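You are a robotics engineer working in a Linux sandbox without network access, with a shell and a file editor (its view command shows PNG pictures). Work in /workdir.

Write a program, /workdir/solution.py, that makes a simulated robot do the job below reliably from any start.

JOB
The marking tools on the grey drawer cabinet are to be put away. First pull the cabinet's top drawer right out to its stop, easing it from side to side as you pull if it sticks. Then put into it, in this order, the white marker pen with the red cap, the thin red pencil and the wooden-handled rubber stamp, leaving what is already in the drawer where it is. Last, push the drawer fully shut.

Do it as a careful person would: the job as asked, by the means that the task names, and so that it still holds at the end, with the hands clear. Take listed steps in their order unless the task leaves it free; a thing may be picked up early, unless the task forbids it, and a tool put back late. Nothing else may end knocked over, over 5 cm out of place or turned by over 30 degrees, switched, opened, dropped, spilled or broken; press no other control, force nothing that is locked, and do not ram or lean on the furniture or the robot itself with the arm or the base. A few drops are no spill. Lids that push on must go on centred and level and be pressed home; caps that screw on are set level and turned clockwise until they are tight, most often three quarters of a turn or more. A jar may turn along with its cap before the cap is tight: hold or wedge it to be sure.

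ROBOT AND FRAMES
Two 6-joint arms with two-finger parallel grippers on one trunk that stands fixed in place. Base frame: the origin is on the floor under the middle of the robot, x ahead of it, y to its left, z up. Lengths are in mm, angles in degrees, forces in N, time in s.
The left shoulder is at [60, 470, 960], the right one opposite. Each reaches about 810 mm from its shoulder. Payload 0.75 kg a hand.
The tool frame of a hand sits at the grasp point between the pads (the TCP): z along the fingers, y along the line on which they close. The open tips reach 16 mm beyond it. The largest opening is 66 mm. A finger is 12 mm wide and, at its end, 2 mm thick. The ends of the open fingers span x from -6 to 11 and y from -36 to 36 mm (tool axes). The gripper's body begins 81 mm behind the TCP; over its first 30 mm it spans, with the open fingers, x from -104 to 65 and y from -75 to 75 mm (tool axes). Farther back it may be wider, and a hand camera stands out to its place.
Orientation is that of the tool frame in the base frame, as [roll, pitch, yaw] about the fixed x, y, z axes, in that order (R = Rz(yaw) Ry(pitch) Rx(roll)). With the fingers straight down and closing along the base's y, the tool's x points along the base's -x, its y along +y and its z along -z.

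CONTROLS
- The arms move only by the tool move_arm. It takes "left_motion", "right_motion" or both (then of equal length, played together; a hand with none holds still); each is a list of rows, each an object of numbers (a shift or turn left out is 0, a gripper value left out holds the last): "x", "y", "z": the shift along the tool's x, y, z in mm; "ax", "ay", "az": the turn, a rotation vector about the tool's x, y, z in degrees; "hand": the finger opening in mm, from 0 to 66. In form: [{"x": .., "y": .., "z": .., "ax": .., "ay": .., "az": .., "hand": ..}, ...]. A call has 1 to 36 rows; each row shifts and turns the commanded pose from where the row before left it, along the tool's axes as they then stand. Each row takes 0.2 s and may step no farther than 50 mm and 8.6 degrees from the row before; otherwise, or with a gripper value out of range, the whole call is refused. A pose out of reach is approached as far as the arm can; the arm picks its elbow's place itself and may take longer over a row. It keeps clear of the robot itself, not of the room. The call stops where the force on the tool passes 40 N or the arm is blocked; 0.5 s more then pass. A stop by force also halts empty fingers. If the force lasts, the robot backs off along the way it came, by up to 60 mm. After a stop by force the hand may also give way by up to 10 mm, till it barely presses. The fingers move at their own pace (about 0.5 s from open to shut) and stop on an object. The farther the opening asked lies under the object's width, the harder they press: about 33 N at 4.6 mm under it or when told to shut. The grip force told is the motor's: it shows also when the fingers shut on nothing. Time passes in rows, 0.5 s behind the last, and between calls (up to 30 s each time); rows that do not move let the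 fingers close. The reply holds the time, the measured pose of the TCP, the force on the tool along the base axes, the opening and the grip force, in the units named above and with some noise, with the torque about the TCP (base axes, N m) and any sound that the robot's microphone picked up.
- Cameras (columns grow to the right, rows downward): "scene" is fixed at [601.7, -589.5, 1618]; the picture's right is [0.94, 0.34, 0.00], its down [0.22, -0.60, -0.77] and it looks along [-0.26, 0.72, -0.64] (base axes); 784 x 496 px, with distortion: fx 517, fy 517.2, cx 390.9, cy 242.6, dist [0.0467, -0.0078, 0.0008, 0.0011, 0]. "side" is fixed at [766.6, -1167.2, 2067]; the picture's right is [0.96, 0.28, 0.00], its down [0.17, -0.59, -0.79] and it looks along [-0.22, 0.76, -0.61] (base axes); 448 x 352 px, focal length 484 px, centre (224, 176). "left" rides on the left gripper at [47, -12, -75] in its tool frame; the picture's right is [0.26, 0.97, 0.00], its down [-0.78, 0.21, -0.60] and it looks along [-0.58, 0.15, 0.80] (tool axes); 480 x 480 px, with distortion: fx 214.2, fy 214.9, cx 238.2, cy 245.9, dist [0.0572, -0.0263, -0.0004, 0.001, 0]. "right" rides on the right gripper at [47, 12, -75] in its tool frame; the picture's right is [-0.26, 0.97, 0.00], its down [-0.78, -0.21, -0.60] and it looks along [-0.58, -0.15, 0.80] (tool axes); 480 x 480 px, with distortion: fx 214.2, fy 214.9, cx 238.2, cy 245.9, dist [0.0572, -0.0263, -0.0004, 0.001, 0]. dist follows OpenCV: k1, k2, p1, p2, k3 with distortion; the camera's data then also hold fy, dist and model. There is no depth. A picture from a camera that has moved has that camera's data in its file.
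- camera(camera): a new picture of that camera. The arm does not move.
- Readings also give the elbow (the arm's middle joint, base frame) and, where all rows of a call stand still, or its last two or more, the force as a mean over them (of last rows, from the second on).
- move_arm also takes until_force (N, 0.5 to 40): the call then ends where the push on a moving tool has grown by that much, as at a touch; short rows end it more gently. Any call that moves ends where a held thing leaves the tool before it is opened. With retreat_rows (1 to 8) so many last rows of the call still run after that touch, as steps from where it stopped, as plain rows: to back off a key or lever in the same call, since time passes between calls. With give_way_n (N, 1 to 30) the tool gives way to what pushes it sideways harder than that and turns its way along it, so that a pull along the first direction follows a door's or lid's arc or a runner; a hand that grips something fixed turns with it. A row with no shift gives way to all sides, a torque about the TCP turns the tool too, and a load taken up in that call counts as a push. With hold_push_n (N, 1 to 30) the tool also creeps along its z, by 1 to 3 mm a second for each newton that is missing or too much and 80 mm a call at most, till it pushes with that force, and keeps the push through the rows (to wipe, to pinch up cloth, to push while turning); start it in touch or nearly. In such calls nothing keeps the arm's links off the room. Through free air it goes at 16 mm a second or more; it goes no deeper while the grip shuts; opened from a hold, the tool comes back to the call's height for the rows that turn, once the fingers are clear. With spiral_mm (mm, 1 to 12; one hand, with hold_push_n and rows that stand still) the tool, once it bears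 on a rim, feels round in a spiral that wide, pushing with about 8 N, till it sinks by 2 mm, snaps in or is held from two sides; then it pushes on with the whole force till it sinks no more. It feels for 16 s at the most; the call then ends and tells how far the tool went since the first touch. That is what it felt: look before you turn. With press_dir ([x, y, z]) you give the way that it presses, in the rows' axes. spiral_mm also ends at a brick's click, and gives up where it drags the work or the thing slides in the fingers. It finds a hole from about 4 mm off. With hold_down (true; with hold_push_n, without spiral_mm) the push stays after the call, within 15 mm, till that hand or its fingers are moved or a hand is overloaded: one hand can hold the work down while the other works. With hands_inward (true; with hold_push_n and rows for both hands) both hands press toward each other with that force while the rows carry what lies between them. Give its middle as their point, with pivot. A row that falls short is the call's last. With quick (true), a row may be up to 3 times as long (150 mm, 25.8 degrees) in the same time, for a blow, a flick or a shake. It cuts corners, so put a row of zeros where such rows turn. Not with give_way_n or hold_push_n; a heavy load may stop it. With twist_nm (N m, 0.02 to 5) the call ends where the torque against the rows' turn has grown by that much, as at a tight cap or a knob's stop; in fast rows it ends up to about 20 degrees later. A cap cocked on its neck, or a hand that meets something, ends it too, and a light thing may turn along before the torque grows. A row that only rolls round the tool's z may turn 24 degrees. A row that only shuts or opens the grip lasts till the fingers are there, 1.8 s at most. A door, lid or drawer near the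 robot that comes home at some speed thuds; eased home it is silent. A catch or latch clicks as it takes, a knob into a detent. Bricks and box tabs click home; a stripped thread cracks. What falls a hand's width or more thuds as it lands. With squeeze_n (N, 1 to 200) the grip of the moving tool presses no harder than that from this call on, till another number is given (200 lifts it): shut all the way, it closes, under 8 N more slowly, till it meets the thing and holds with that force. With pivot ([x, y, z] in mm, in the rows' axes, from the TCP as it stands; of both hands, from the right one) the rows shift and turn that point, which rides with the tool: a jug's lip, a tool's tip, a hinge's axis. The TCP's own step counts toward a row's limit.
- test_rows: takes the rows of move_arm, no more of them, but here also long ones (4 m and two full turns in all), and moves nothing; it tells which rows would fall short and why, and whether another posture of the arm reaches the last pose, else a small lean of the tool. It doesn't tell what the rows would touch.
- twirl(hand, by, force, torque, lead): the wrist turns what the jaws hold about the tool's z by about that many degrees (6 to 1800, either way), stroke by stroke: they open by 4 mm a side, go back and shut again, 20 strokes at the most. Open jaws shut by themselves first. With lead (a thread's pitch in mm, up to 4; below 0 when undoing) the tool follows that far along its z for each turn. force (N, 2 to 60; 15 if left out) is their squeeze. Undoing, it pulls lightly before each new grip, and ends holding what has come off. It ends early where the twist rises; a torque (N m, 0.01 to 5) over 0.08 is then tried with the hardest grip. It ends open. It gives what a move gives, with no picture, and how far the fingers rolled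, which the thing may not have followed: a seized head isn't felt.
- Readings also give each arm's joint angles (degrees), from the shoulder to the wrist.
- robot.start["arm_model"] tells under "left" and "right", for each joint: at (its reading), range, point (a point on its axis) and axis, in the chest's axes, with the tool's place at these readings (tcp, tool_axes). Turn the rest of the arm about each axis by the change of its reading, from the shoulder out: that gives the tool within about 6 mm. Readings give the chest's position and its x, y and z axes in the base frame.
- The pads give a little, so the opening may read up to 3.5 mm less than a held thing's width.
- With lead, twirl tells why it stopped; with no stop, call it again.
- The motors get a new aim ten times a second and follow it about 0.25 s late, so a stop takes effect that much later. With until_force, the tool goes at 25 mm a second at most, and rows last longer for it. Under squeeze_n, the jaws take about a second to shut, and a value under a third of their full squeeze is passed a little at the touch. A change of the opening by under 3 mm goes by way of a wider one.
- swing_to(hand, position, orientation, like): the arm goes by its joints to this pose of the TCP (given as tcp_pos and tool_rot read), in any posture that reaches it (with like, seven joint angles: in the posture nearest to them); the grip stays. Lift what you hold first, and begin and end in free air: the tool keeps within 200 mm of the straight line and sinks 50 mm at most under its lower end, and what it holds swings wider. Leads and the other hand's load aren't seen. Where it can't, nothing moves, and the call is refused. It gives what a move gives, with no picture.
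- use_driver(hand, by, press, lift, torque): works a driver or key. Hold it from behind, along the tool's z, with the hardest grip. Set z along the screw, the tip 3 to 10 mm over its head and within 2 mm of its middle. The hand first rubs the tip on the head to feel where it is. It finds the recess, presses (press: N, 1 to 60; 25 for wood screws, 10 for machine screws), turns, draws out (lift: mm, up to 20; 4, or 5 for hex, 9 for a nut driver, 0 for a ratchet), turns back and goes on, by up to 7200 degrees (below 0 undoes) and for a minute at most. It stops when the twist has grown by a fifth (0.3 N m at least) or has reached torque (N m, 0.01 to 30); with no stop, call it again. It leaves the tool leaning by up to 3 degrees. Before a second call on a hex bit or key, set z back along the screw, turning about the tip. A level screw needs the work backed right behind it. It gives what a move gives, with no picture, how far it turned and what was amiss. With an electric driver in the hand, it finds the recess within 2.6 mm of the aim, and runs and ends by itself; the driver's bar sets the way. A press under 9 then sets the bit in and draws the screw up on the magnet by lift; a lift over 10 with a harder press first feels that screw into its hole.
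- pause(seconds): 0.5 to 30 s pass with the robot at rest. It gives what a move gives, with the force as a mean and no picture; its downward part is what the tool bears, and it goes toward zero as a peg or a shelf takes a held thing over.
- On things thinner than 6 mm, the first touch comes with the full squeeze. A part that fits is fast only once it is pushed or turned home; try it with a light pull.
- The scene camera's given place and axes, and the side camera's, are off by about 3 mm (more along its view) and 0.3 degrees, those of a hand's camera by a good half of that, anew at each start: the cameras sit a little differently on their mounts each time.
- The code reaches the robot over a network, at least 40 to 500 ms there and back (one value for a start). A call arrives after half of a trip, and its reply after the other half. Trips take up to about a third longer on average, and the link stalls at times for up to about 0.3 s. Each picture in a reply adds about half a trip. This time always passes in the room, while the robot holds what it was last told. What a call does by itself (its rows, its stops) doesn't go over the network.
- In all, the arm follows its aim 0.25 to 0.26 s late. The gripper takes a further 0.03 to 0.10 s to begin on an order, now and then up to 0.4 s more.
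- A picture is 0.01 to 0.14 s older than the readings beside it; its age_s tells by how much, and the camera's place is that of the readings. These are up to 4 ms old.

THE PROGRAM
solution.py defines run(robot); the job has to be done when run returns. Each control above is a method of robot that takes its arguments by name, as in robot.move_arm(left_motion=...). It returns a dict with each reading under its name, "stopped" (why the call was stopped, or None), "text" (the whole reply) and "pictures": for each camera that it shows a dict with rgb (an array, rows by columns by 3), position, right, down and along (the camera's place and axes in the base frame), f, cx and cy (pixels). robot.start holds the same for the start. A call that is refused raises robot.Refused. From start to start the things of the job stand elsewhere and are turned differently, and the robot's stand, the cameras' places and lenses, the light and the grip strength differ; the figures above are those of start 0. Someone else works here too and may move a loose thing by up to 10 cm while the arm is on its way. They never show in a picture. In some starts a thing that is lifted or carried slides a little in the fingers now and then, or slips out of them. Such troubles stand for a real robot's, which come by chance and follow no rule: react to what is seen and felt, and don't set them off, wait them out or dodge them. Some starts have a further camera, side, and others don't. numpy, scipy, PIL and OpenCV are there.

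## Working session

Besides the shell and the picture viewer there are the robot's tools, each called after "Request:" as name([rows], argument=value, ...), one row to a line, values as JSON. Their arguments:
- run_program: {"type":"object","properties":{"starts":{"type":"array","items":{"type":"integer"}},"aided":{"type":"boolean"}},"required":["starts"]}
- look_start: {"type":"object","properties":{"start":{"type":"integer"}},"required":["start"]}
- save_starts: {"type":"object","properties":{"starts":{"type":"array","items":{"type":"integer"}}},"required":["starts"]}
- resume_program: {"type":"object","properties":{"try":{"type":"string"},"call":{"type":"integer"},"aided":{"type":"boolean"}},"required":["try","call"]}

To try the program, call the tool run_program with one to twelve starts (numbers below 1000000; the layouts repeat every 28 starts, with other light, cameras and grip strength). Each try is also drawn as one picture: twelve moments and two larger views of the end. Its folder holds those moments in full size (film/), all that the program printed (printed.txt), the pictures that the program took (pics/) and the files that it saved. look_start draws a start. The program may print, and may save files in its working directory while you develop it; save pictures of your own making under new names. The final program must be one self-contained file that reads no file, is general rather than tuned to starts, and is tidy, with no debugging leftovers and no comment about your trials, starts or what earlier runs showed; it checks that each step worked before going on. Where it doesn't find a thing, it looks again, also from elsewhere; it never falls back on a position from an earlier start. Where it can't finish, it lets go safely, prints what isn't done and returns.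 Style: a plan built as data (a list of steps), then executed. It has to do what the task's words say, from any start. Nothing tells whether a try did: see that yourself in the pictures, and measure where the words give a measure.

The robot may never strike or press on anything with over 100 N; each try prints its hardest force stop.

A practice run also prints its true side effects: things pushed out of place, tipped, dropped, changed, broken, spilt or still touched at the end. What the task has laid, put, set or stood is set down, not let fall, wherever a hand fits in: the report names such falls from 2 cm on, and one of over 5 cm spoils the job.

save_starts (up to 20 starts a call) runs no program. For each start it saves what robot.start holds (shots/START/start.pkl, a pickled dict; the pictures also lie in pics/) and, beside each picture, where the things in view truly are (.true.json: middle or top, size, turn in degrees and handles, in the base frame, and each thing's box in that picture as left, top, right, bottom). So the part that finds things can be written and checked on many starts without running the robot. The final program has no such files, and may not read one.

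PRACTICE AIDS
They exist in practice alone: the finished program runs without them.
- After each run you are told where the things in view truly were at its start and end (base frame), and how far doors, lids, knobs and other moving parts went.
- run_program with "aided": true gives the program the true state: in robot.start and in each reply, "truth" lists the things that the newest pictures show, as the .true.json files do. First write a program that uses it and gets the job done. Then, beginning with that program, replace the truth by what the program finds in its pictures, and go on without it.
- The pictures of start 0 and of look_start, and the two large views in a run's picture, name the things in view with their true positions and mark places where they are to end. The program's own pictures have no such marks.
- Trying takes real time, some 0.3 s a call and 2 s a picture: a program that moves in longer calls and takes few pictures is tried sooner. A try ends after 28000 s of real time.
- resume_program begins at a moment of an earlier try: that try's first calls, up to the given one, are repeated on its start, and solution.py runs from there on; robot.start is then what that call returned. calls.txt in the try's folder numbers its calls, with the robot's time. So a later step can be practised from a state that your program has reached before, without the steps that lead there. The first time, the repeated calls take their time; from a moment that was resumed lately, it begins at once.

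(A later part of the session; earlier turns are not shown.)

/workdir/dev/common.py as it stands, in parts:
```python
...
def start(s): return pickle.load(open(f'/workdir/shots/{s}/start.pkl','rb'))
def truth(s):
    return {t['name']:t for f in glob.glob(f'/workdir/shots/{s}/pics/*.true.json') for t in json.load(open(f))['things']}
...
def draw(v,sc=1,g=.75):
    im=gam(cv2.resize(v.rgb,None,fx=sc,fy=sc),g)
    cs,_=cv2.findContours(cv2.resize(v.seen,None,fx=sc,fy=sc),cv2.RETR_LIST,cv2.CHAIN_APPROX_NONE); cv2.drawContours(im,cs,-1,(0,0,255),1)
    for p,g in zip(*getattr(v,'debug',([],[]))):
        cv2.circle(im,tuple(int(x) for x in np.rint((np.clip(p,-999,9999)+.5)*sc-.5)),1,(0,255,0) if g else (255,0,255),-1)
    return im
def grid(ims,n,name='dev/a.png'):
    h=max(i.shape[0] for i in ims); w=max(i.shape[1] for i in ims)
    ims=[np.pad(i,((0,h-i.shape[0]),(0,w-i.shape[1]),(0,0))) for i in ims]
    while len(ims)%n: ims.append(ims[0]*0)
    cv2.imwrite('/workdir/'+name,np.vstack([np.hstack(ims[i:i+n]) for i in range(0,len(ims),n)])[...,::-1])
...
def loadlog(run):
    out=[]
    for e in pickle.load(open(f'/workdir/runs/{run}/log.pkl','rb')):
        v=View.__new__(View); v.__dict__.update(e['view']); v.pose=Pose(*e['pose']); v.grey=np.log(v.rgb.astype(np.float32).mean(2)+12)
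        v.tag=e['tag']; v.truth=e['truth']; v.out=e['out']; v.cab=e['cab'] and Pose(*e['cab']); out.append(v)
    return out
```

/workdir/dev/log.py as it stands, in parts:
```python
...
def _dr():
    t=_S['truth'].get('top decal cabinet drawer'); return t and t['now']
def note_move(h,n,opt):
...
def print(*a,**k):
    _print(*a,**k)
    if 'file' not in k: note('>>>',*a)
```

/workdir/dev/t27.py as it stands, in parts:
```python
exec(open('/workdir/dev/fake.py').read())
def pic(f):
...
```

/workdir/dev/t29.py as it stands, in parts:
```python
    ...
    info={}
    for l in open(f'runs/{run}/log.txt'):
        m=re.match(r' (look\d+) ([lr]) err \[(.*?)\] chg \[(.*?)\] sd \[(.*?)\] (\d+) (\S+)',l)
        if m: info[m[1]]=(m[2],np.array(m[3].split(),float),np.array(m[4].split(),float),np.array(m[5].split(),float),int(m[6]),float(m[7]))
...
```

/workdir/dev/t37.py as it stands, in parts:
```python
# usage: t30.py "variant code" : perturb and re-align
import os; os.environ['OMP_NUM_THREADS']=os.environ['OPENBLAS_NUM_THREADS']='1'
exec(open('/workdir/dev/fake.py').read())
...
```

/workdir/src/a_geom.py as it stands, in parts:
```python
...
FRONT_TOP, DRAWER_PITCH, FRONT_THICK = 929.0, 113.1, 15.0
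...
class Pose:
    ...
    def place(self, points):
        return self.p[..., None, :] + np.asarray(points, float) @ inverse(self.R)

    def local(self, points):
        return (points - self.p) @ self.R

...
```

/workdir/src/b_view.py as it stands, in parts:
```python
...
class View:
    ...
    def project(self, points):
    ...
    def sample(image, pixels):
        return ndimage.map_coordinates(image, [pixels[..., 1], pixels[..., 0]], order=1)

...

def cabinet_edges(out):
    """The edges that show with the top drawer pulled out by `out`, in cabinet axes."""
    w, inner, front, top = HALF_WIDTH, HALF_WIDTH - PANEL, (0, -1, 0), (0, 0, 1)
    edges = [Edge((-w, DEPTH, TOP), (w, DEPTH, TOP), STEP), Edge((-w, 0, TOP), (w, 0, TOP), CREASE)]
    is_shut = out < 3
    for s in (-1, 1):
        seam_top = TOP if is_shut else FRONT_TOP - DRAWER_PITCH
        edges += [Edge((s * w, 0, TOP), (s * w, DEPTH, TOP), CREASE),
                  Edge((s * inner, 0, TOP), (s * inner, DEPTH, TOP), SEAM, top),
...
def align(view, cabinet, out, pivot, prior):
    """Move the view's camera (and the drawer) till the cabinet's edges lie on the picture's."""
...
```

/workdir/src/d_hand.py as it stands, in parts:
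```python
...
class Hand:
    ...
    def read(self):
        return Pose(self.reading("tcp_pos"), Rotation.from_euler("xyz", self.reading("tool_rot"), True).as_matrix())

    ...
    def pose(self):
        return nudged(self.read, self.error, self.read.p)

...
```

```bash
cd /workdir && dev/br.sh 027_start65 027_start45 2>/dev/null; grep -a -h -c feet runs/027_*/log.txt; for r in 39 30 65 45; do echo == $r; grep -a -A1 -E "^ look" runs/027_start$r/log.txt | grep -a -B1 feet | grep -a -v '^--' | sed -E 's/ +/ /g' | paste - - | sed -E 's/\[ /[/g' | cut -c1-200; done
```

```text
== 027_start65
 |0s L0
 stroke l 47.1 w12.1 stroke r 365.0 w11.0 |98.2s L6
 |123.4s L8
stamp [0.5 0.4 -0.8] gap 36.0 slack 24.68 awk 3.33 56.93pencil [-0.4 -0.3 -0.9] gap 16.84 slack 8.4 awk 5.21 45.63 |123.4s L8
marker [-0. -0.6 -0.8] gap 17.19 slack 24.61 awk 4.67 38.64 T2.4 w19.0 place [26. -74. 837.] <156.5 go stopped in row 1 (left hand): the held thing left the tool; the commanded pose is now the >
156.5 >>> the left arm was stopped on its way
157.4 >>> the marker slipped from the fingersmarker [0. -0.6 -0.8] gap 17.2 slack 30.51 awk 3.67 36.47 T2.2 w15.6 place [26. -74. 837.] T-0.9 |199.9s L15
pencil [-0.1 -0.2 -1.] gap 16.35 slack 25.01 awk 12.81 26.51 T2.5 w5.3 place [-54. -124. 832.] T2. |238.9s L20
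stamp [-0.2 -0.5 -0.9] gap 35.32 slack 19.68 awk 2.5 52.02 w24.1 place [-94. -164. 890.] T-1.7 |277.8s L25
 stroke r 35.32 w11.3 stroke l 0.0 w11.2 |355.6s L31
== 027_start45
 |0s L0
 stroke l 70.65 w8.0 stroke l 365.0 w0.0
62.1 >>> the fingers missed the handle stroke l 365.0 w16.0 <103.6 slide_drawer stopped in row 2 (left hand): F 40 N> <106.2 slide_drawer stopped in row 2 (left hand): F 40 N> |113.9s L9
 |131.5s L11
stamp [0. 0. -1.] gap 36.0 slack 26.87 awk 0.0 60.04pencil [0. 0. -1.] gap 18.89 slack 29.83 awk 0.0 58.08 |131.5s L11
marker [-0.1 0.2 -1.] gap 15.47 slack 22.53 awk 4.22 55.94 T0.3 w15.5 place [26. -94. 837.] T-0.6 |176.5s L16
pencil [0. 0. -1.] gap 18.89 slack 29.72 awk 0.0 59.15 T-0.5 w6.3 place [-4. -204. 832.] T-0.2 |221.7s L21
stamp [0. 0. -1.] gap 36.0 slack 26.62 awk 0.0 61.27 w24.1 place [-84. -144. 890.] T-5.2 |261.9s L26
 stroke l 82.42 w16.0 stroke l 0.0 w8.2 |332.6s L32
6
6
15
12
== 39
 look3 r err [0. 0. 0. 0. 0. 0.] chg [8.5 0.8 -10.3 -2.5 -0.2 2.8 0. ] sd [2. 0.9 0.5 0.2 0.1 0.3 4. ] 173 0.75 0.0	 feet [-38. -0.1 -0. ]
 look4 r err [-29.5 0.7 -10.3 -2.5 -0.2 2.8] chg [1.3 0.8 -0.7 -0.1 -0.2 -0.4 0. ] sd [1.4 0.6 0.4 0.2 0.1 0.3 4. ] 149 0.75 0.0	 feet [0. 0. 0.]
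 look5 r err [-26.6 1.4 -10.4 -2.5 -0.4 2.2] chg [-8.9 -0.2 -5.1 -1.6 2.1 3.5 -2.2] sd [1.6 3.4 0.6 0.2 0.1 0.2 3.1] 188 0.84 0.72	 feet [-3. -0. -0.]
 look25 r err [-21.2 0.3 -8.7 -2.4 1.9 4.3] chg [0.2 0.7 0.4 0.4 0.1 0. -1.1] sd [1.5 2.7 0.6 0.2 0.1 0.2 2.6] 173 0.78 0.68	 feet [-2. -0. -0.]
 look26 r err [-23. 1. -8.3 -2. 1.9 4.3] chg [0.8 2.1 -1.2 -0.3 -0.2 -0.2 0.3] sd [1.5 2.7 0.4 0.2 0.1 0.3 2.4] 181 0.9 0.8	 feet [-1. -0. -0.]
 look27 r err [-22.8 3.1 -9.3 -2.3 1.7 4.1] chg [-14.7 -0.1 -4.5 -1. -1.2 0.6 0. ] sd [1.2 0.6 0.5 0.2 0.1 0.3 4. ] 192 0.85 0.0	 feet [-1. -0. -0.]
== 30
 look3 r err [0. 0. 0. 0. 0. 0.] chg [-21.9 7.4 -12.3 -3.7 -2.3 2.2 0. ] sd [1.5 0.7 0.4 0.2 0.1 0.4 4. ] 168 0.75 0.0	 feet [-1. -0. -0.]
 look4 r err [-22.9 7.4 -12.3 -3.7 -2.3 2.2] chg [0.8 1.3 -0.2 -0.2 -0.1 -0.9 0. ] sd [1.4 0.5 0.4 0.2 0.1 0.3 4. ] 145 0.73 0.0	 feet [-1. -0. -0.]
 look5 r err [-22.2 8.4 -12. -3.8 -2.3 1.2] chg [-9.3 4.7 -7. -2.4 -0.1 1.8 0.2] sd [1.5 3.5 0.5 0.2 0.1 0.2 3.3] 171 0.8 0.75	 feet [-2. -0. -0.]
 look25 r err [-18.5 7.5 -10.9 -3.7 -0.9 2.2] chg [0.5 0.9 0.2 -0.1 0. 0.3 -0.7] sd [1.3 2.4 0.5 0.1 0.1 0.2 2.3] 182 0.84 0.77	 feet [-1. -0. -0.]
 look26 r err [-18.9 8.4 -10.7 -3.7 -0.8 2.5] chg [0.7 1.4 -0.3 -0.2 0. -0.1 -0.5] sd [1.3 2.6 0.3 0.2 0.1 0.2 2.5] 186 0.91 0.88	 feet [0. 0. 0.]
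 look27 r err [-17.9 9.6 -10.8 -3.8 -0.8 2.3] chg [-13. 4.4 -6.2 -1.8 -1.6 0.4 0. ] sd [1.3 0.7 0.6 0.2 0.1 0.3 4. ] 168 0.76 0.0	 feet [-1. -0. -0.]
== 65
 look3 l err [0. 0. 0. 0. 0. 0.] chg [-3.1 -13. 3.8 2.2 -2.1 -0.1 0. ] sd [9.5 1.2 0.6 0.2 0.3 0.6 4. ] 117 0.42 0.0	 feet [0. -0. -0.]
 look4 l err [-3.1 -13. 3.8 2.2 -2.1 -0.1] chg [-0.7 2.2 1.6 -0.1 -0.8 0.3 0. ] sd [4.4 0.5 0.6 0.2 0.4 0.3 4. ] 75 0.36 0.0	 feet [0. -0. -0.]
 look5 l err [-3.7 -10.7 5.3 2.1 -2.9 0.2] chg [0.3 -1.3 2.2 0.2 1.5 -1.9 -0.1] sd [3.9 1.4 0.5 0.2 0.2 0.3 1.1] 134 0.56 0.71	 feet [-4. 0. 0.]
 look6 r err [0. 0. 0. 0. 0. 0.] chg [6.2 0.4 1.8 -1.2 -2.6 0.2 -3.3] sd [1.4 1.4 0.8 0.2 0.2 0.3 1.4] 171 0.81 0.93	 feet [-3. 0. 0.]
 look7 r err [3.2 0.4 1.8 -1.2 -2.6 0.2] chg [1. 0.6 0.4 -0.1 0.1 0.1 -0.2] sd [1.2 0.9 0.5 0.2 0.1 0.3 0.9] 146 0.81 0.86	 feet [-2. 0. 0.]
 look8 r err [2.1 1. 2.1 -1.3 -2.5 0.2] chg [2.7 0.3 0.7 -0.7 -1.3 0.1 -0.3] sd [1.6 3.8 0.6 0.2 0.2 0.3 3.3] 176 0.83 0.75	 feet [0. -0. -0.]
 look31 r err [3.7 0.8 1.8 -1.4 -2.6 0.3] chg [1.2 -2.9 0.2 1. -1.1 0.6 0.9] sd [5.5 2.6 0.3 0.1 0.2 0.5 2.4] 122 0.65 0.62	 feet [5. -0. -0.]
 look32 r err [9.4 -2.2 1.7 -0.2 -3.3 0.8] chg [0.1 -0.9 1.6 -0.2 0.2 0.4 -0.3] sd [3.9 2.4 0.3 0.2 0.2 0.4 2.4] 93 0.55 0.57	 feet [-1. 0. 0.]
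 look33 r err [8.3 -3.1 3.2 -0.4 -3. 1.2] chg [1.7 1.8 0.9 -0.5 -0.1 0.3 -3.6] sd [6.1 1.2 0.7 0.3 0.3 0.4 1.1] 96 0.32 0.22	 feet [2. -0. -0.]
 look34 l err [-2.1 3.1 -3.6 1.3 -2.4 -1.5] chg [-0.9 -10.9 7.3 1.1 0.4 -1. 0.4] sd [5.3 1.4 0.5 0.2 0.2 0.4 1.3] 142 0.64 0.6	 feet [-4. 0. 0.]
 look35 l err [-6.6 -8.4 4.4 2.1 -1.6 -2.2] chg [0.1 0.3 1.3 -0.3 0. -0.1 -0.9] sd [3.4 0.7 0.5 0.2 0.3 0.3 0.6] 128 0.64 0.59	 feet [1. -0. -0.]
 look36 l err [-5.5 -8.1 5.7 1.8 -1.6 -2.2] chg [-1.4 -3.4 -1.2 0.5 -0.4 1.1 0. ] sd [5.1 0.7 0.4 0.2 0.3 0.3 4. ] 108 0.46 0.0	 feet [5. -0. -0.]
== 45
 look3 l err [0. 0. 0. 0. 0. 0.] chg [-8.3 -1.2 -5.1 -3. 0.9 2. 0. ] sd [1.9 1.4 0.5 0.2 0.2 0.3 4. ] 175 0.63 0.0	 feet [-2.8 -2.8 -0. ]
 look4 l err [-11.1 -4. -5.1 -3. 0.9 2. ] chg [0.9 2.7 -0.2 0.2 -0.2 -0.1 0. ] sd [1.6 1.2 0.4 0.2 0.2 0.3 4. ] 163 0.61 0.0	 feet [-2.1 -2.1 -0. ]
 look5 l err [-12.2 -3.4 -5.2 -2.8 0.7 1.9] chg [1.1 0.8 -3.9 -0.1 0.3 -0.8 1.4] sd [1.4 1.3 0.5 0.2 0.1 0.3 0.9] 272 0.8 0.84	 feet [1.4 1.4 0. ]
 look6 l err [-8.5 -0.9 -8.6 -2.6 1. 1. ] chg [-11.1 -4.9 -16.9 -0.9 0.5 0.5 -6.8] sd [2.6 1.9 2.7 0.8 0.9 0.1 1.1] 158 0.93 0.96	 feet [0. 0. 0.]
 look7 l err [-11.1 -4.9 -16.9 -0.9 0.5 0.5] chg [-5.8 0.4 -4.7 0.4 0.3 0.3 -4.7] sd [1.4 1.1 1.2 0.8 0.8 0.1 0.7] 154 0.77 0.9	 feet [0. 0. 0.]
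 look8 l err [-16.7 -4.5 -21.3 -0.4 0.8 0.7] chg [0.9 -2.1 -4.1 -0.2 -0.1 -0.3 0.5] sd [1.6 1.4 1.8 0.7 0.8 0.1 0.7] 141 0.78 0.93	 feet [0. 0. 0.]
 look9 l err [-15.7 -6.6 -25.3 -0.6 0.7 0.5] chg [7.1 6.8 0.6 -1.1 -1.8 -0.3 2.1] sd [0.7 1.8 2.4 0.7 0.3 0.1 1. ] 152 0.62 0.73	 feet [0. 0. 0.]
 look10 l err [-6.2 1.3 -20.8 -1.5 -1.2 0.1] chg [-1.5 3.2 0.9 0.5 -0.6 0.3 -1. ] sd [0.5 1. 1.1 0.6 0.5 0.1 0.7] 137 0.53 0.78	 feet [0. 0. 0.]
 look11 l err [-7.6 4.5 -19.7 -1. -1.8 0.4] chg [-5.9 -5.6 2.5 -2.1 0.3 -0.7 2. ] sd [1.4 1.3 1.2 0.2 0.1 0.1 1.7] 170 0.79 0.82	 feet [0. 0. 0.]
 look31 l err [-8.8 -3.6 -1.4 -3.8 -2.3 0.4] chg [-2.5 -0.5 -11.5 -0.9 1.4 -0.6 0.4] sd [3.6 3.6 2.5 1.5 1.5 0.2 3.6] 105 0.95 0.95	 feet [0. 0. 0.]
 look32 l err [-9.3 -3.2 -12.6 -3.8 -0.4 -0.3] chg [-1.3 -2.3 -1.7 -0.1 0.2 0.2 -0.7] sd [2.4 2.4 1.3 0.9 0.8 0.1 2.9] 124 0.92 0.92	 feet [0. 0. 0.]
 look33 l err [-10.6 -5.5 -14.2 -3.9 -0.1 -0.1] chg [-10.1 -2.7 -15.6 1.5 1.4 0.6 -9.4] sd [3.1 2.4 2.1 1.5 1.5 0.1 1.3] 148 0.77 0.92	 feet [0. 0. 0.]
 look34 l err [-14.5 -5. -21.5 -0.1 1.3 0.6] chg [-6.1 1.6 -2.8 -3.6 0.6 1. 8.2] sd [1.8 1.5 0.5 0.2 0.1 0.3 0.9] 244 0.61 0.63	 feet [-0.7 -0.7 -0. ]
 look35 l err [-7.7 0.5 -4.3 -3.6 0.7 1. ] chg [-2.2 -0.5 -1.3 0.3 -0. 0.4 0.4] sd [1.1 1.5 0.7 0.3 0.1 0.2 1. ] 262 0.79 0.66	 feet [-1.4 -1.4 -0. ]
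 look36 l err [-11.3 -1.3 -5.6 -3.3 0.6 1.4] chg [-0. -0.3 0.9 -0.1 -0. 0.3 0. ] sd [1.1 0.8 0.3 0.1 0.1 0.2 4. ] 257 0.7 0.0	 feet [-0.7 -0.7 -0. ]
```

```bash
cd /workdir && sed -E 's/ +/ /g' runs/027_start45/log.txt | grep -a -v -E "^ (found|scan)" | awk '/^stroke/{n++} n>=1' | sed -n 1,75p | cut -c1-230
```

```text
stroke left [ 0.7 -39.7 873.4] [ 0.3 0.9 -0.3] 70.65 0.71
 23.9 l take_handle/go/travel n0 [ 304. 359. 1157.8] lag [0.1 0.2 0. ] F [1.1 0. 3.7] w 65.9 dr 0.0
 29.8 l go/travel/follow n26 [493.5 648.5 893.6] lag [3.3 2.6 5.9] F [-17.2 -1. 4. ] w 35.9 dr 0.0
 look3 l err [0. 0. 0. 0. 0. 0.] chg [-8.3 -1.2 -5.1 -3. 0.9 2. 0. ] sd [1.9 1.4 0.5 0.2 0.2 0.3 4. ] 175 0.63 0.0
 feet [-2.8 -2.8 -0. ]
 31.9 l settle/line/follow n4 [472.8 696.9 881.6] lag [ 1.5 1.8 20.6] F [18. 0.2 -7.3] w 35.9 dr 0.0
 33.0 l settle/line/follow n1 [473.5 695.5 884.8] lag [ 3.1 -0.2 21.7] F [14.2 0.7 -6.6] w 35.9 dr 0.0
 33.9 l settle/line/follow n1 [473.6 696.8 888.8] lag [ 3.4 1.8 23.7] F [-2.8 0. -7.5] w 35.9 dr 0.0
 look4 l err [-11.1 -4. -5.1 -3. 0.9 2. ] chg [ 0.9 2.7 -0.2 0.2 -0.2 -0.1 0. ] sd [1.6 1.2 0.4 0.2 0.2 0.3 4. ] 163 0.61 0.0
 feet [-2.1 -2.1 -0. ]
 35.5 l settle/line/follow n2 [466.1 713.9 883.1] lag [-0.3 2. 2.8] F [ 3.9 -0.1 4.9] w 35.9 dr 0.0
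 37.0 l take_handle/line/follow n4 [456.3 735.2 874. ] lag [-0.1 2.1 2.6] F [4. 0.2 4.1] w 35.9 dr 0.0
 38.2 l slide_drawer/take_handle/set_opening n2 [455.8 736.1 874.7] lag [0.4 1.2 1.9] F [-4.5 -2.2 7. ] w 8.0 dr 0.0
 41.5 l slide_drawer/stroke/haul n13 [500.3 689. 875. ] lag [ 8.2 -1.6 12.9] F [-28.1 -1.9 1.9] w 8.0 dr 65.0
out 64.76 5.16
 42.8 l slide_drawer/stroke/haul n3 [505. 684.1 874.9] lag [ 7.4 -4.1 13.8] F [-27.2 1. 0.1] w 8.0 dr 72.0
out 71.55 6.39
 43.8 l open_drawer/slide_drawer/leave_handle n2 [505. 683.9 874.9] lag [ 2.7 0.4 13.7] F [-9.7 0.2 -1.6] w 8.0 dr 72.1
 45.3 l slide_drawer/leave_handle/set_opening n2 [505. 683.9 875. ] lag [ 2.7 0.4 13.6] F [-1.7 0.5 -0.9] w 57.8 dr 72.1
 46.4 l leave_handle/line/follow n2 [508.6 675.1 878. ] lag [ 2.7 -0.1 6.8] F [-20.8 0.5 4.4] w 57.8 dr 72.1
 47.3 l leave_handle/line/follow n1 [511.9 670.2 880.1] lag [ 2.5 -0.6 6.9] F [-21.5 0. 4.1] w 57.8 dr 72.1
 48.4 l leave_handle/line/follow n2 [517.2 658.1 884.5] lag [ 2.7 -0.4 7. ] F [-22. -0.3 3.8] w 57.8 dr 72.1
 49.8 l leave_handle/line/follow n4 [538.3 616.6 901.3] lag [ 2.2 -1.1 7. ] F [-24.6 1.4 3.4] w 57.8 dr 72.1
 look5 l err [-12.2 -3.4 -5.2 -2.8 0.7 1.9] chg [ 1.1 0.8 -3.9 -0.1 0.3 -0.8 1.4] sd [1.4 1.3 0.5 0.2 0.1 0.3 0.9] 272 0.8 0.84
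 feet [1.4 1.4 0. ]
stroke left [-70. 7.5 921. ] [ 0.5 -0. -0.9] 365.0 9.84
 55.7 l go/travel/follow n12 [ 388.6 633.4 1012.7] lag [-2.1 -0.6 9.2] F [12.5 2.7 2.5] w 35.7 dr 72.1
 look6 l err [-8.5 -0.9 -8.6 -2.6 1. 1. ] chg [-11.1 -4.9 -16.9 -0.9 0.5 0.5 -6.8] sd [2.6 1.9 2.7 0.8 0.9 0.1 1.1] 158 0.93 0.96
 feet [0. 0. 0.]
 57.9 l settle/line/follow n4 [404.3 656.2 959.7] lag [4.4 2.7 5.4] F [-9.8 -5.8 -1.4] w 35.7 dr 72.1
 look7 l err [-11.1 -4.9 -16.9 -0.9 0.5 0.5] chg [-5.8 0.4 -4.7 0.4 0.3 0.3 -4.7] sd [1.4 1.1 1.2 0.8 0.8 0.1 0.7] 154 0.77 0.9
 feet [0. 0. 0.]
 59.3 l settle/line/follow n1 [407.5 666.3 942.3] lag [5.1 2.9 5.7] F [-10.9 -5.9 -1.3] w 35.7 dr 72.1
 60.8 l take_handle/line/follow n4 [417.7 676. 920.9] lag [4. 3.1 5.8] F [-9.4 -5.4 1.5] w 35.7 dr 72.1
 62.1 l slide_drawer/take_handle/set_opening n2 [418.4 677.2 921.2] lag [3.3 1.9 5.5] F [-6.9 -5. 1.6] w 0.0 dr 72.0
>>> the fingers missed the handle
 63.1 l open_drawer/slide_drawer/leave_handle n2 [418.1 677.2 921.2] lag [2.6 0.8 9.1] F [0.9 1.3 0.3] w 0.0 dr 72.0
 64.4 l slide_drawer/leave_handle/set_opening n2 [418.2 677.6 921.4] lag [2.5 0.4 8.9] F [-2.7 -0.2 -1.1] w 35.9 dr 72.0
 65.7 l leave_handle/line/follow n3 [414.9 673.3 927.2] lag [-0.1 -1.4 13.2] F [12.7 7.3 -2.8] w 35.9 dr 72.0
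 66.8 l leave_handle/line/follow n2 [413.1 671. 936.6] lag [ 4. 1. 18.5] F [-0.4 0.5 -9.9] w 35.9 dr 72.0
 68.1 l leave_handle/line/follow n3 [406.8 665.8 945.4] lag [-0.5 -0.8 13.3] F [12.1 5.9 -2.2] w 35.9 dr 72.0
 69.5 l leave_handle/line/follow n4 [391. 649.5 993.3] lag [ 1. -0.4 16.7] F [ 1.5 1. -9.7] w 35.9 dr 72.0
 look8 l err [-16.7 -4.5 -21.3 -0.4 0.8 0.7] chg [ 0.9 -2.1 -4.1 -0.2 -0.1 -0.3 0.5] sd [1.6 1.4 1.8 0.7 0.8 0.1 0.7] 141 0.78 0.93
 feet [0. 0. 0.]
stroke left [-140. 7.5 921. ] [ 0.3 -0. -1. ] 365.0 9.48
 78.7 l go/travel/follow n28 [ 349.6 606.1 1018.7] lag [ 0.4 -0.2 14.4] F [ 1.3 1.5 -9.6] w 35.9 dr 72.0
 look9 l err [-15.7 -6.6 -25.3 -0.6 0.7 0.5] chg [ 7.1 6.8 0.6 -1.1 -1.8 -0.3 2.1] sd [0.7 1.8 2.4 0.7 0.3 0.1 1. ] 152 0.62 0.73
 feet [0. 0. 0.]
 80.8 l settle/line/follow n4 [360.8 616.9 962.8] lag [ 0.7 -0.7 -1.4] F [1.6 1. 6. ] w 35.9 dr 72.0
 look10 l err [ -6.2 1.3 -20.8 -1.5 -1.2 0.1] chg [-1.5 3.2 0.9 0.5 -0.6 0.3 -1. ] sd [0.5 1. 1.1 0.6 0.5 0.1 0.7] 137 0.53 0.78
 feet [0. 0. 0.]
 82.4 l settle/line/follow n2 [363.3 619.3 944.3] lag [ 1.7 -1.1 -1.2] F [0.4 1.5 7.2] w 35.9 dr 72.0
 83.9 l take_handle/line/follow n4 [368.3 624.9 921. ] lag [ 0.2 1.7 -1.2] F [2. 0. 7.2] w 35.9 dr 72.0
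 85.3 l slide_drawer/take_handle/set_opening n2 [368.5 624.7 920.3] lag [ 0. 1.9 -0.5] F [-1.8 -1.4 3.9] w 16.0 dr 71.1
 88.6 l slide_drawer/stroke/haul n13 [413.6 580. 920.5] lag [ 7.4 -3.1 7.4] F [-16.4 1.5 -5.4] w 15.8 dr 134.2
out 126.47 6.01
 91.8 l slide_drawer/stroke/haul n13 [464.3 530.3 920.6] lag [ 6.2 -2.9 7.8] F [-18.3 2.3 -6.2] w 15.8 dr 204.9
out 197.46 4.69
 95.1 l slide_drawer/stroke/haul n13 [514.5 480.2 920.7] lag [ 5.8 -2. 8.4] F [-21.3 3.5 -4.6] w 15.8 dr 275.5
out 268.38 3.64
 98.5 l slide_drawer/stroke/haul n13 [564.3 430. 920.6] lag [ 5.4 -1.4 9.3] F [-24.6 5.7 -2.8] w 16.0 dr 346.0
out 339.09 2.96
 100.0 l slide_drawer/stroke/haul n4 [576.2 417.9 920.8] lag [ 4.9 -1.8 9.8] F [-25.6 6.1 -3.9] w 16.0 dr 363.0
out 356.06 2.94
 101.1 l slide_drawer/stroke/haul n2 [578. 416.4 920.5] lag [ 5. -2.7 10.5] F [-29.2 7.1 -4.6] w 15.8 dr 365.0
out 358.4 3.61
 102.2 l slide_drawer/stroke/haul n2 [578.3 416.4 920.4] lag [ 7. -4.6 10.3] F [-34.5 7.6 -2. ] w 16.0 dr 365.0
out 358.61 6.41
 103.6 l slide_drawer/stroke/haul n2 [578.5 416.5 920.2] lag [ 9. -6.7 10.4] F [ 2.2 -0.9 3.7] w 16.0 dr 365.0 stopped in row 2 (left hand): the force on the tool passed its limit at 40 N (the readings are from after the stop); th
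out 358.68 -1.78
 104.7 l slide_drawer/stroke/haul n2 [578.3 416.3 920.5] lag [ 4.9 -1.9 9.9] F [-33.3 7. -14.7] w 16.0 dr 365.0
out 358.68 3.01
 106.2 l slide_drawer/stroke/haul n2 [578.4 416.4 920.4] lag [ 6.7 -4.3 10.3] F [ 2.3 -0.4 1.1] w 16.0 dr 365.0 stopped in row 2 (left hand): the force on the tool passed its limit at 40 N (the readings are from after the stop); t
out 358.68 -1.76
 107.2 l open_drawer/slide_drawer/leave_handle n2 [578.4 416.4 920.4] lag [ 2.5 0. 10.1] F [-5.1 0.6 -7.1] w 16.0 dr 365.0
```

```bash
cd /workdir && cat > dev/t38.py <<'E'
exec(open('/workdir/dev/fake.py').read())
ims=[]
for v in loadlog(sys.argv[1]):
    if v.tag[4:] in sys.argv[2].split(','):
        im=draw(v,1.3,.75); cv2.putText(im,v.tag,(5,600),0,.7,(255,255,0),2); ims.append(im)
grid(ims,3)
E
python dev/t38.py 027_start45 6,7,8,9,10,31; for r in 020_start17 021_start17; do grep -a -A12 "^stroke left \[-70" runs/$r/log.txt | grep -a "look" | sed -E 's/ +/ /g' | cut -c1-170; done
```

```text
 look10 l err [-6.5 2.9 -7.3 -3.3 0.4 0.7] chg [ -5.4 -1.6 -11.8 -0.6 0.6 0. -3.8] sd [2.6 1.9 2.8 0.8 0.9 0.1 1.2] 161 0.95 0.96
 look11 l err [ -6.2 -1.2 -12.7 -1. 0.6 0.1] chg [-1.4 1.4 0.4 0.6 -0.1 0.2 -2.8] sd [1.6 1.2 2. 0.8 0.8 0.1 0.9] 95 0.48 0.47
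 look6 l err [ -7.9 1.6 -10.7 -2.7 0.7 0.4] chg [ -3.7 -1.8 -10.2 -0.6 1. 0.2 -3.7] sd [3. 2. 3.4 0.8 0.9 0.2 1.4] 161 0.96 0.95
 look7 l err [ -3.7 -1.8 -10.2 -0.6 1. 0.2] chg [-2.2 2.1 0.5 0.7 -0.1 0.2 -3. ] sd [1.6 1.2 1.9 0.8 0.8 0.1 0.9] 110 0.56 0.58
 look35 l err [-2.3 -1.1 -2.1 -2.7 -1.2 -0.9] chg [-3.5 -0.6 -0.4 -0.2 0.9 -0.7 1.7] sd [3. 3. 3.2 1.4 1.3 0.2 3.1] 43 0.39 0.39
 look36 l err [-5.5 -1.6 -2.2 -2.6 -0.1 -1.4] chg [ 0.6 0.1 -0.4 0. -0.1 1. -0.8] sd [2.1 2.1 1.9 0.9 0.9 0.1 2.3] 62 0.46 0.46
```

View /workdir/dev/a.png

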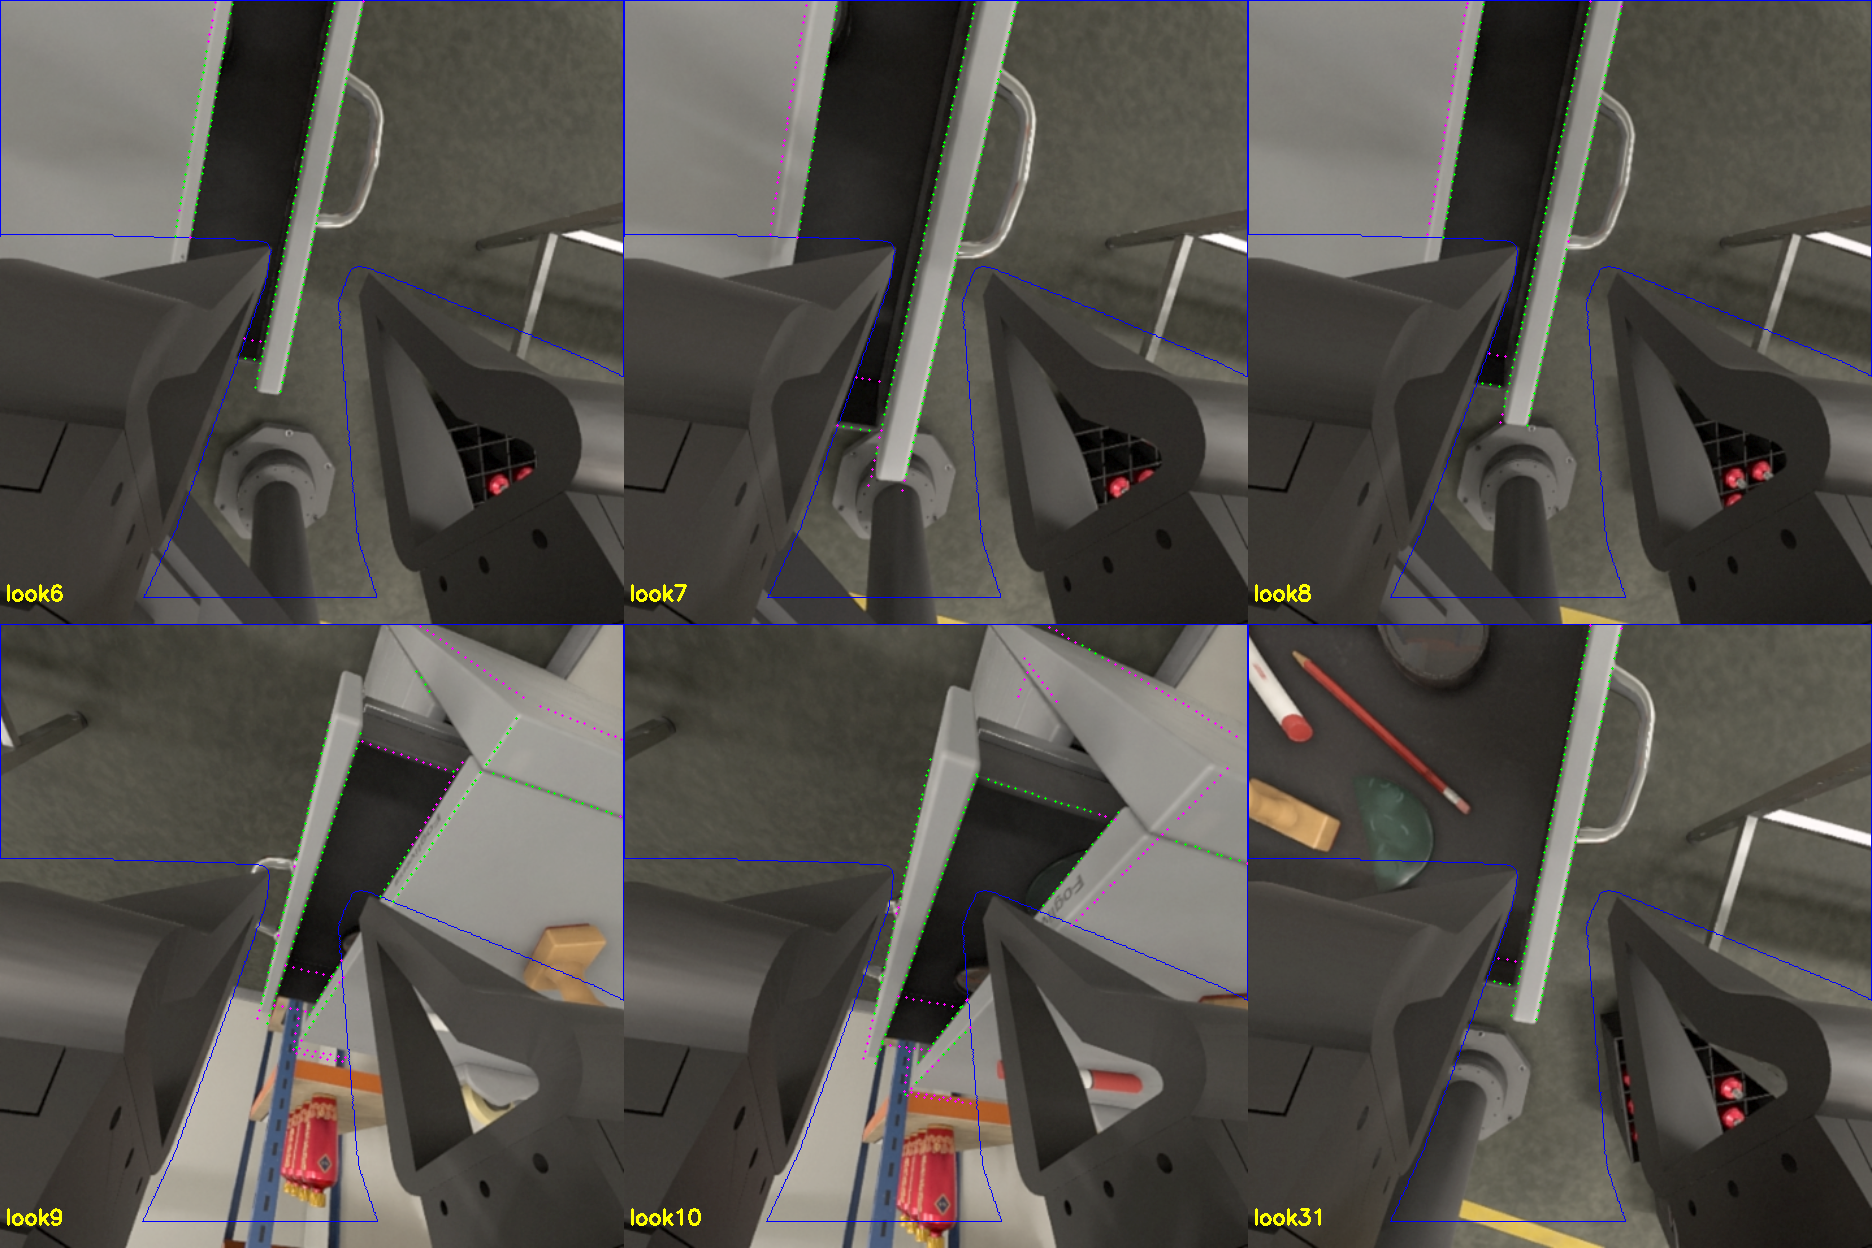

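```bash
cd /workdir && cat > dev/t39.py <<'E'
import os; os.environ['OMP_NUM_THREADS']=os.environ['OPENBLAS_NUM_THREADS']='1'
exec(open('/workdir/dev/fake.py').read())
import re
V=[]
for run in ('027_start45','021_start17','020_start17','027_start39','027_start65','027_start30'):
    info={}; last=None; dr=0
    for l in open(f'runs/{run}/log.txt'):
        m=re.search(r' dr ([\d.]+)',l)
        if m: dr=float(m[1])
        m=re.match(r' (look\d+) ([lr]) err \[(.*?)\] chg \[(.*?)\] sd \[(.*?)\] (\d+) (\S+)',l)
        if m: info[m[1]]=(m[2],dr)
    for v in loadlog(run):
        if v.pivot is None or v.tag not in info or v.cab is None: continue
        t=v.truth.get('top decal cabinet drawer'); 
        if not t or t['now']<20: continue
        out=t['now']; e=v.cab.local(v.pose.p)
        px=v.project(v.cab.place([(x,7-out,927) for x in range(-180,181,20)]))
        if e[2]>980 and (v.sample(v.seen,px)>0).sum()>5: v.run=run; v.true_out=out; V.append(v)
print(len(V))
E0=cabinet_edges
def one(a):
    i,th,dy=a; v=V[i]; P=v.pose
    def edges(out):
        r=E0(out)
        for e in r:
            if e.slides and e.start[2]==FRONT_TOP-2 and e.end[2]==FRONT_TOP-2:
                y=(th if e.face else dy)-out; e.start=(e.start[0],y,e.start[2]); e.end=(e.end[0],y,e.end[2])
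        return r
    globals()['cabinet_edges']=edges
    f=align(v,v.cab,v.true_out,v.pivot,(10,10,14,2,2,2,.2)); r=v.cab.local(v.pose.p)-v.cab.local(P.p); v.pose=P
    return f.matched,f.share,f.drawer_share,*r
from multiprocessing import Pool
with Pool(2) as p:
    for dy in (0,-1.5):
      for th in (15,16.5,18,19.5):
        R=np.array(p.map(one,[(i,th,dy) for i in range(len(V))]))
        print(dy,th,R[:,0].mean().round(1),R[:,1].mean().round(3),R[:,2].mean().round(3),[(v.tag[4:],int(r[0]),round(r[5])) for v,r in zip(V,R) if v.run=='027_start45' and int(v.tag[4:]) in (6,7,8,9,10,31,32,33)])
E
python dev/t39.py
```

```text
52
0 15 144.1 0.736 0.747 [('6', 115, 13), ('7', 120, 20), ('8', 125, 23), ('9', 155, 17), ('10', 145, 17), ('31', 106, -3), ('32', 123, -1), ('33', 100, 18)]
0 16.5 146.2 0.749 0.776 [('6', 160, 13), ('7', 102, 19), ('8', 93, 23), ('9', 190, 17), ('10', 171, 18), ('31', 107, 11), ('32', 125, 11), ('33', 150, 16)]
0 18 141.5 0.73 0.758 [('6', 102, 13), ('7', 153, 20), ('8', 142, 24), ('9', 168, 17), ('10', 180, 17), ('31', 107, 26), ('32', 117, 22), ('33', 147, 20)]
0 19.5 134.0 0.694 0.703 [('6', 115, 13), ('7', 91, 15), ('8', 91, 17), ('9', 151, 17), ('10', 149, 17), ('31', 106, 39), ('32', 121, 33), ('33', 83, 22)]
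-1.5 15 148.1 0.755 0.786 [('6', 158, 16), ('7', 97, 24), ('8', 95, 26), ('9', 203, 21), ('10', 156, 18), ('31', 106, 11), ('32', 124, 11), ('33', 118, 9)]
-1.5 16.5 145.9 0.75 0.782 [('6', 132, 18), ('7', 154, 22), ('8', 143, 26), ('9', 189, 21), ('10', 192, 19), ('31', 107, 26), ('32', 123, 22), ('33', 147, 22)]
-1.5 18 136.9 0.704 0.708 [('6', 104, 16), ('7', 92, 19), ('8', 90, 27), ('9', 168, 21), ('10', 169, 19), ('31', 105, 39), ('32', 122, 33), ('33', 94, 17)]
-1.5 19.5 140.1 0.723 0.733 [('6', 149, 16), ('7', 115, 22), ('8', 93, 26), ('9', 165, 21), ('10', 152, 19), ('31', 104, 52), ('32', 122, 43), ('33', 141, 20)]
```

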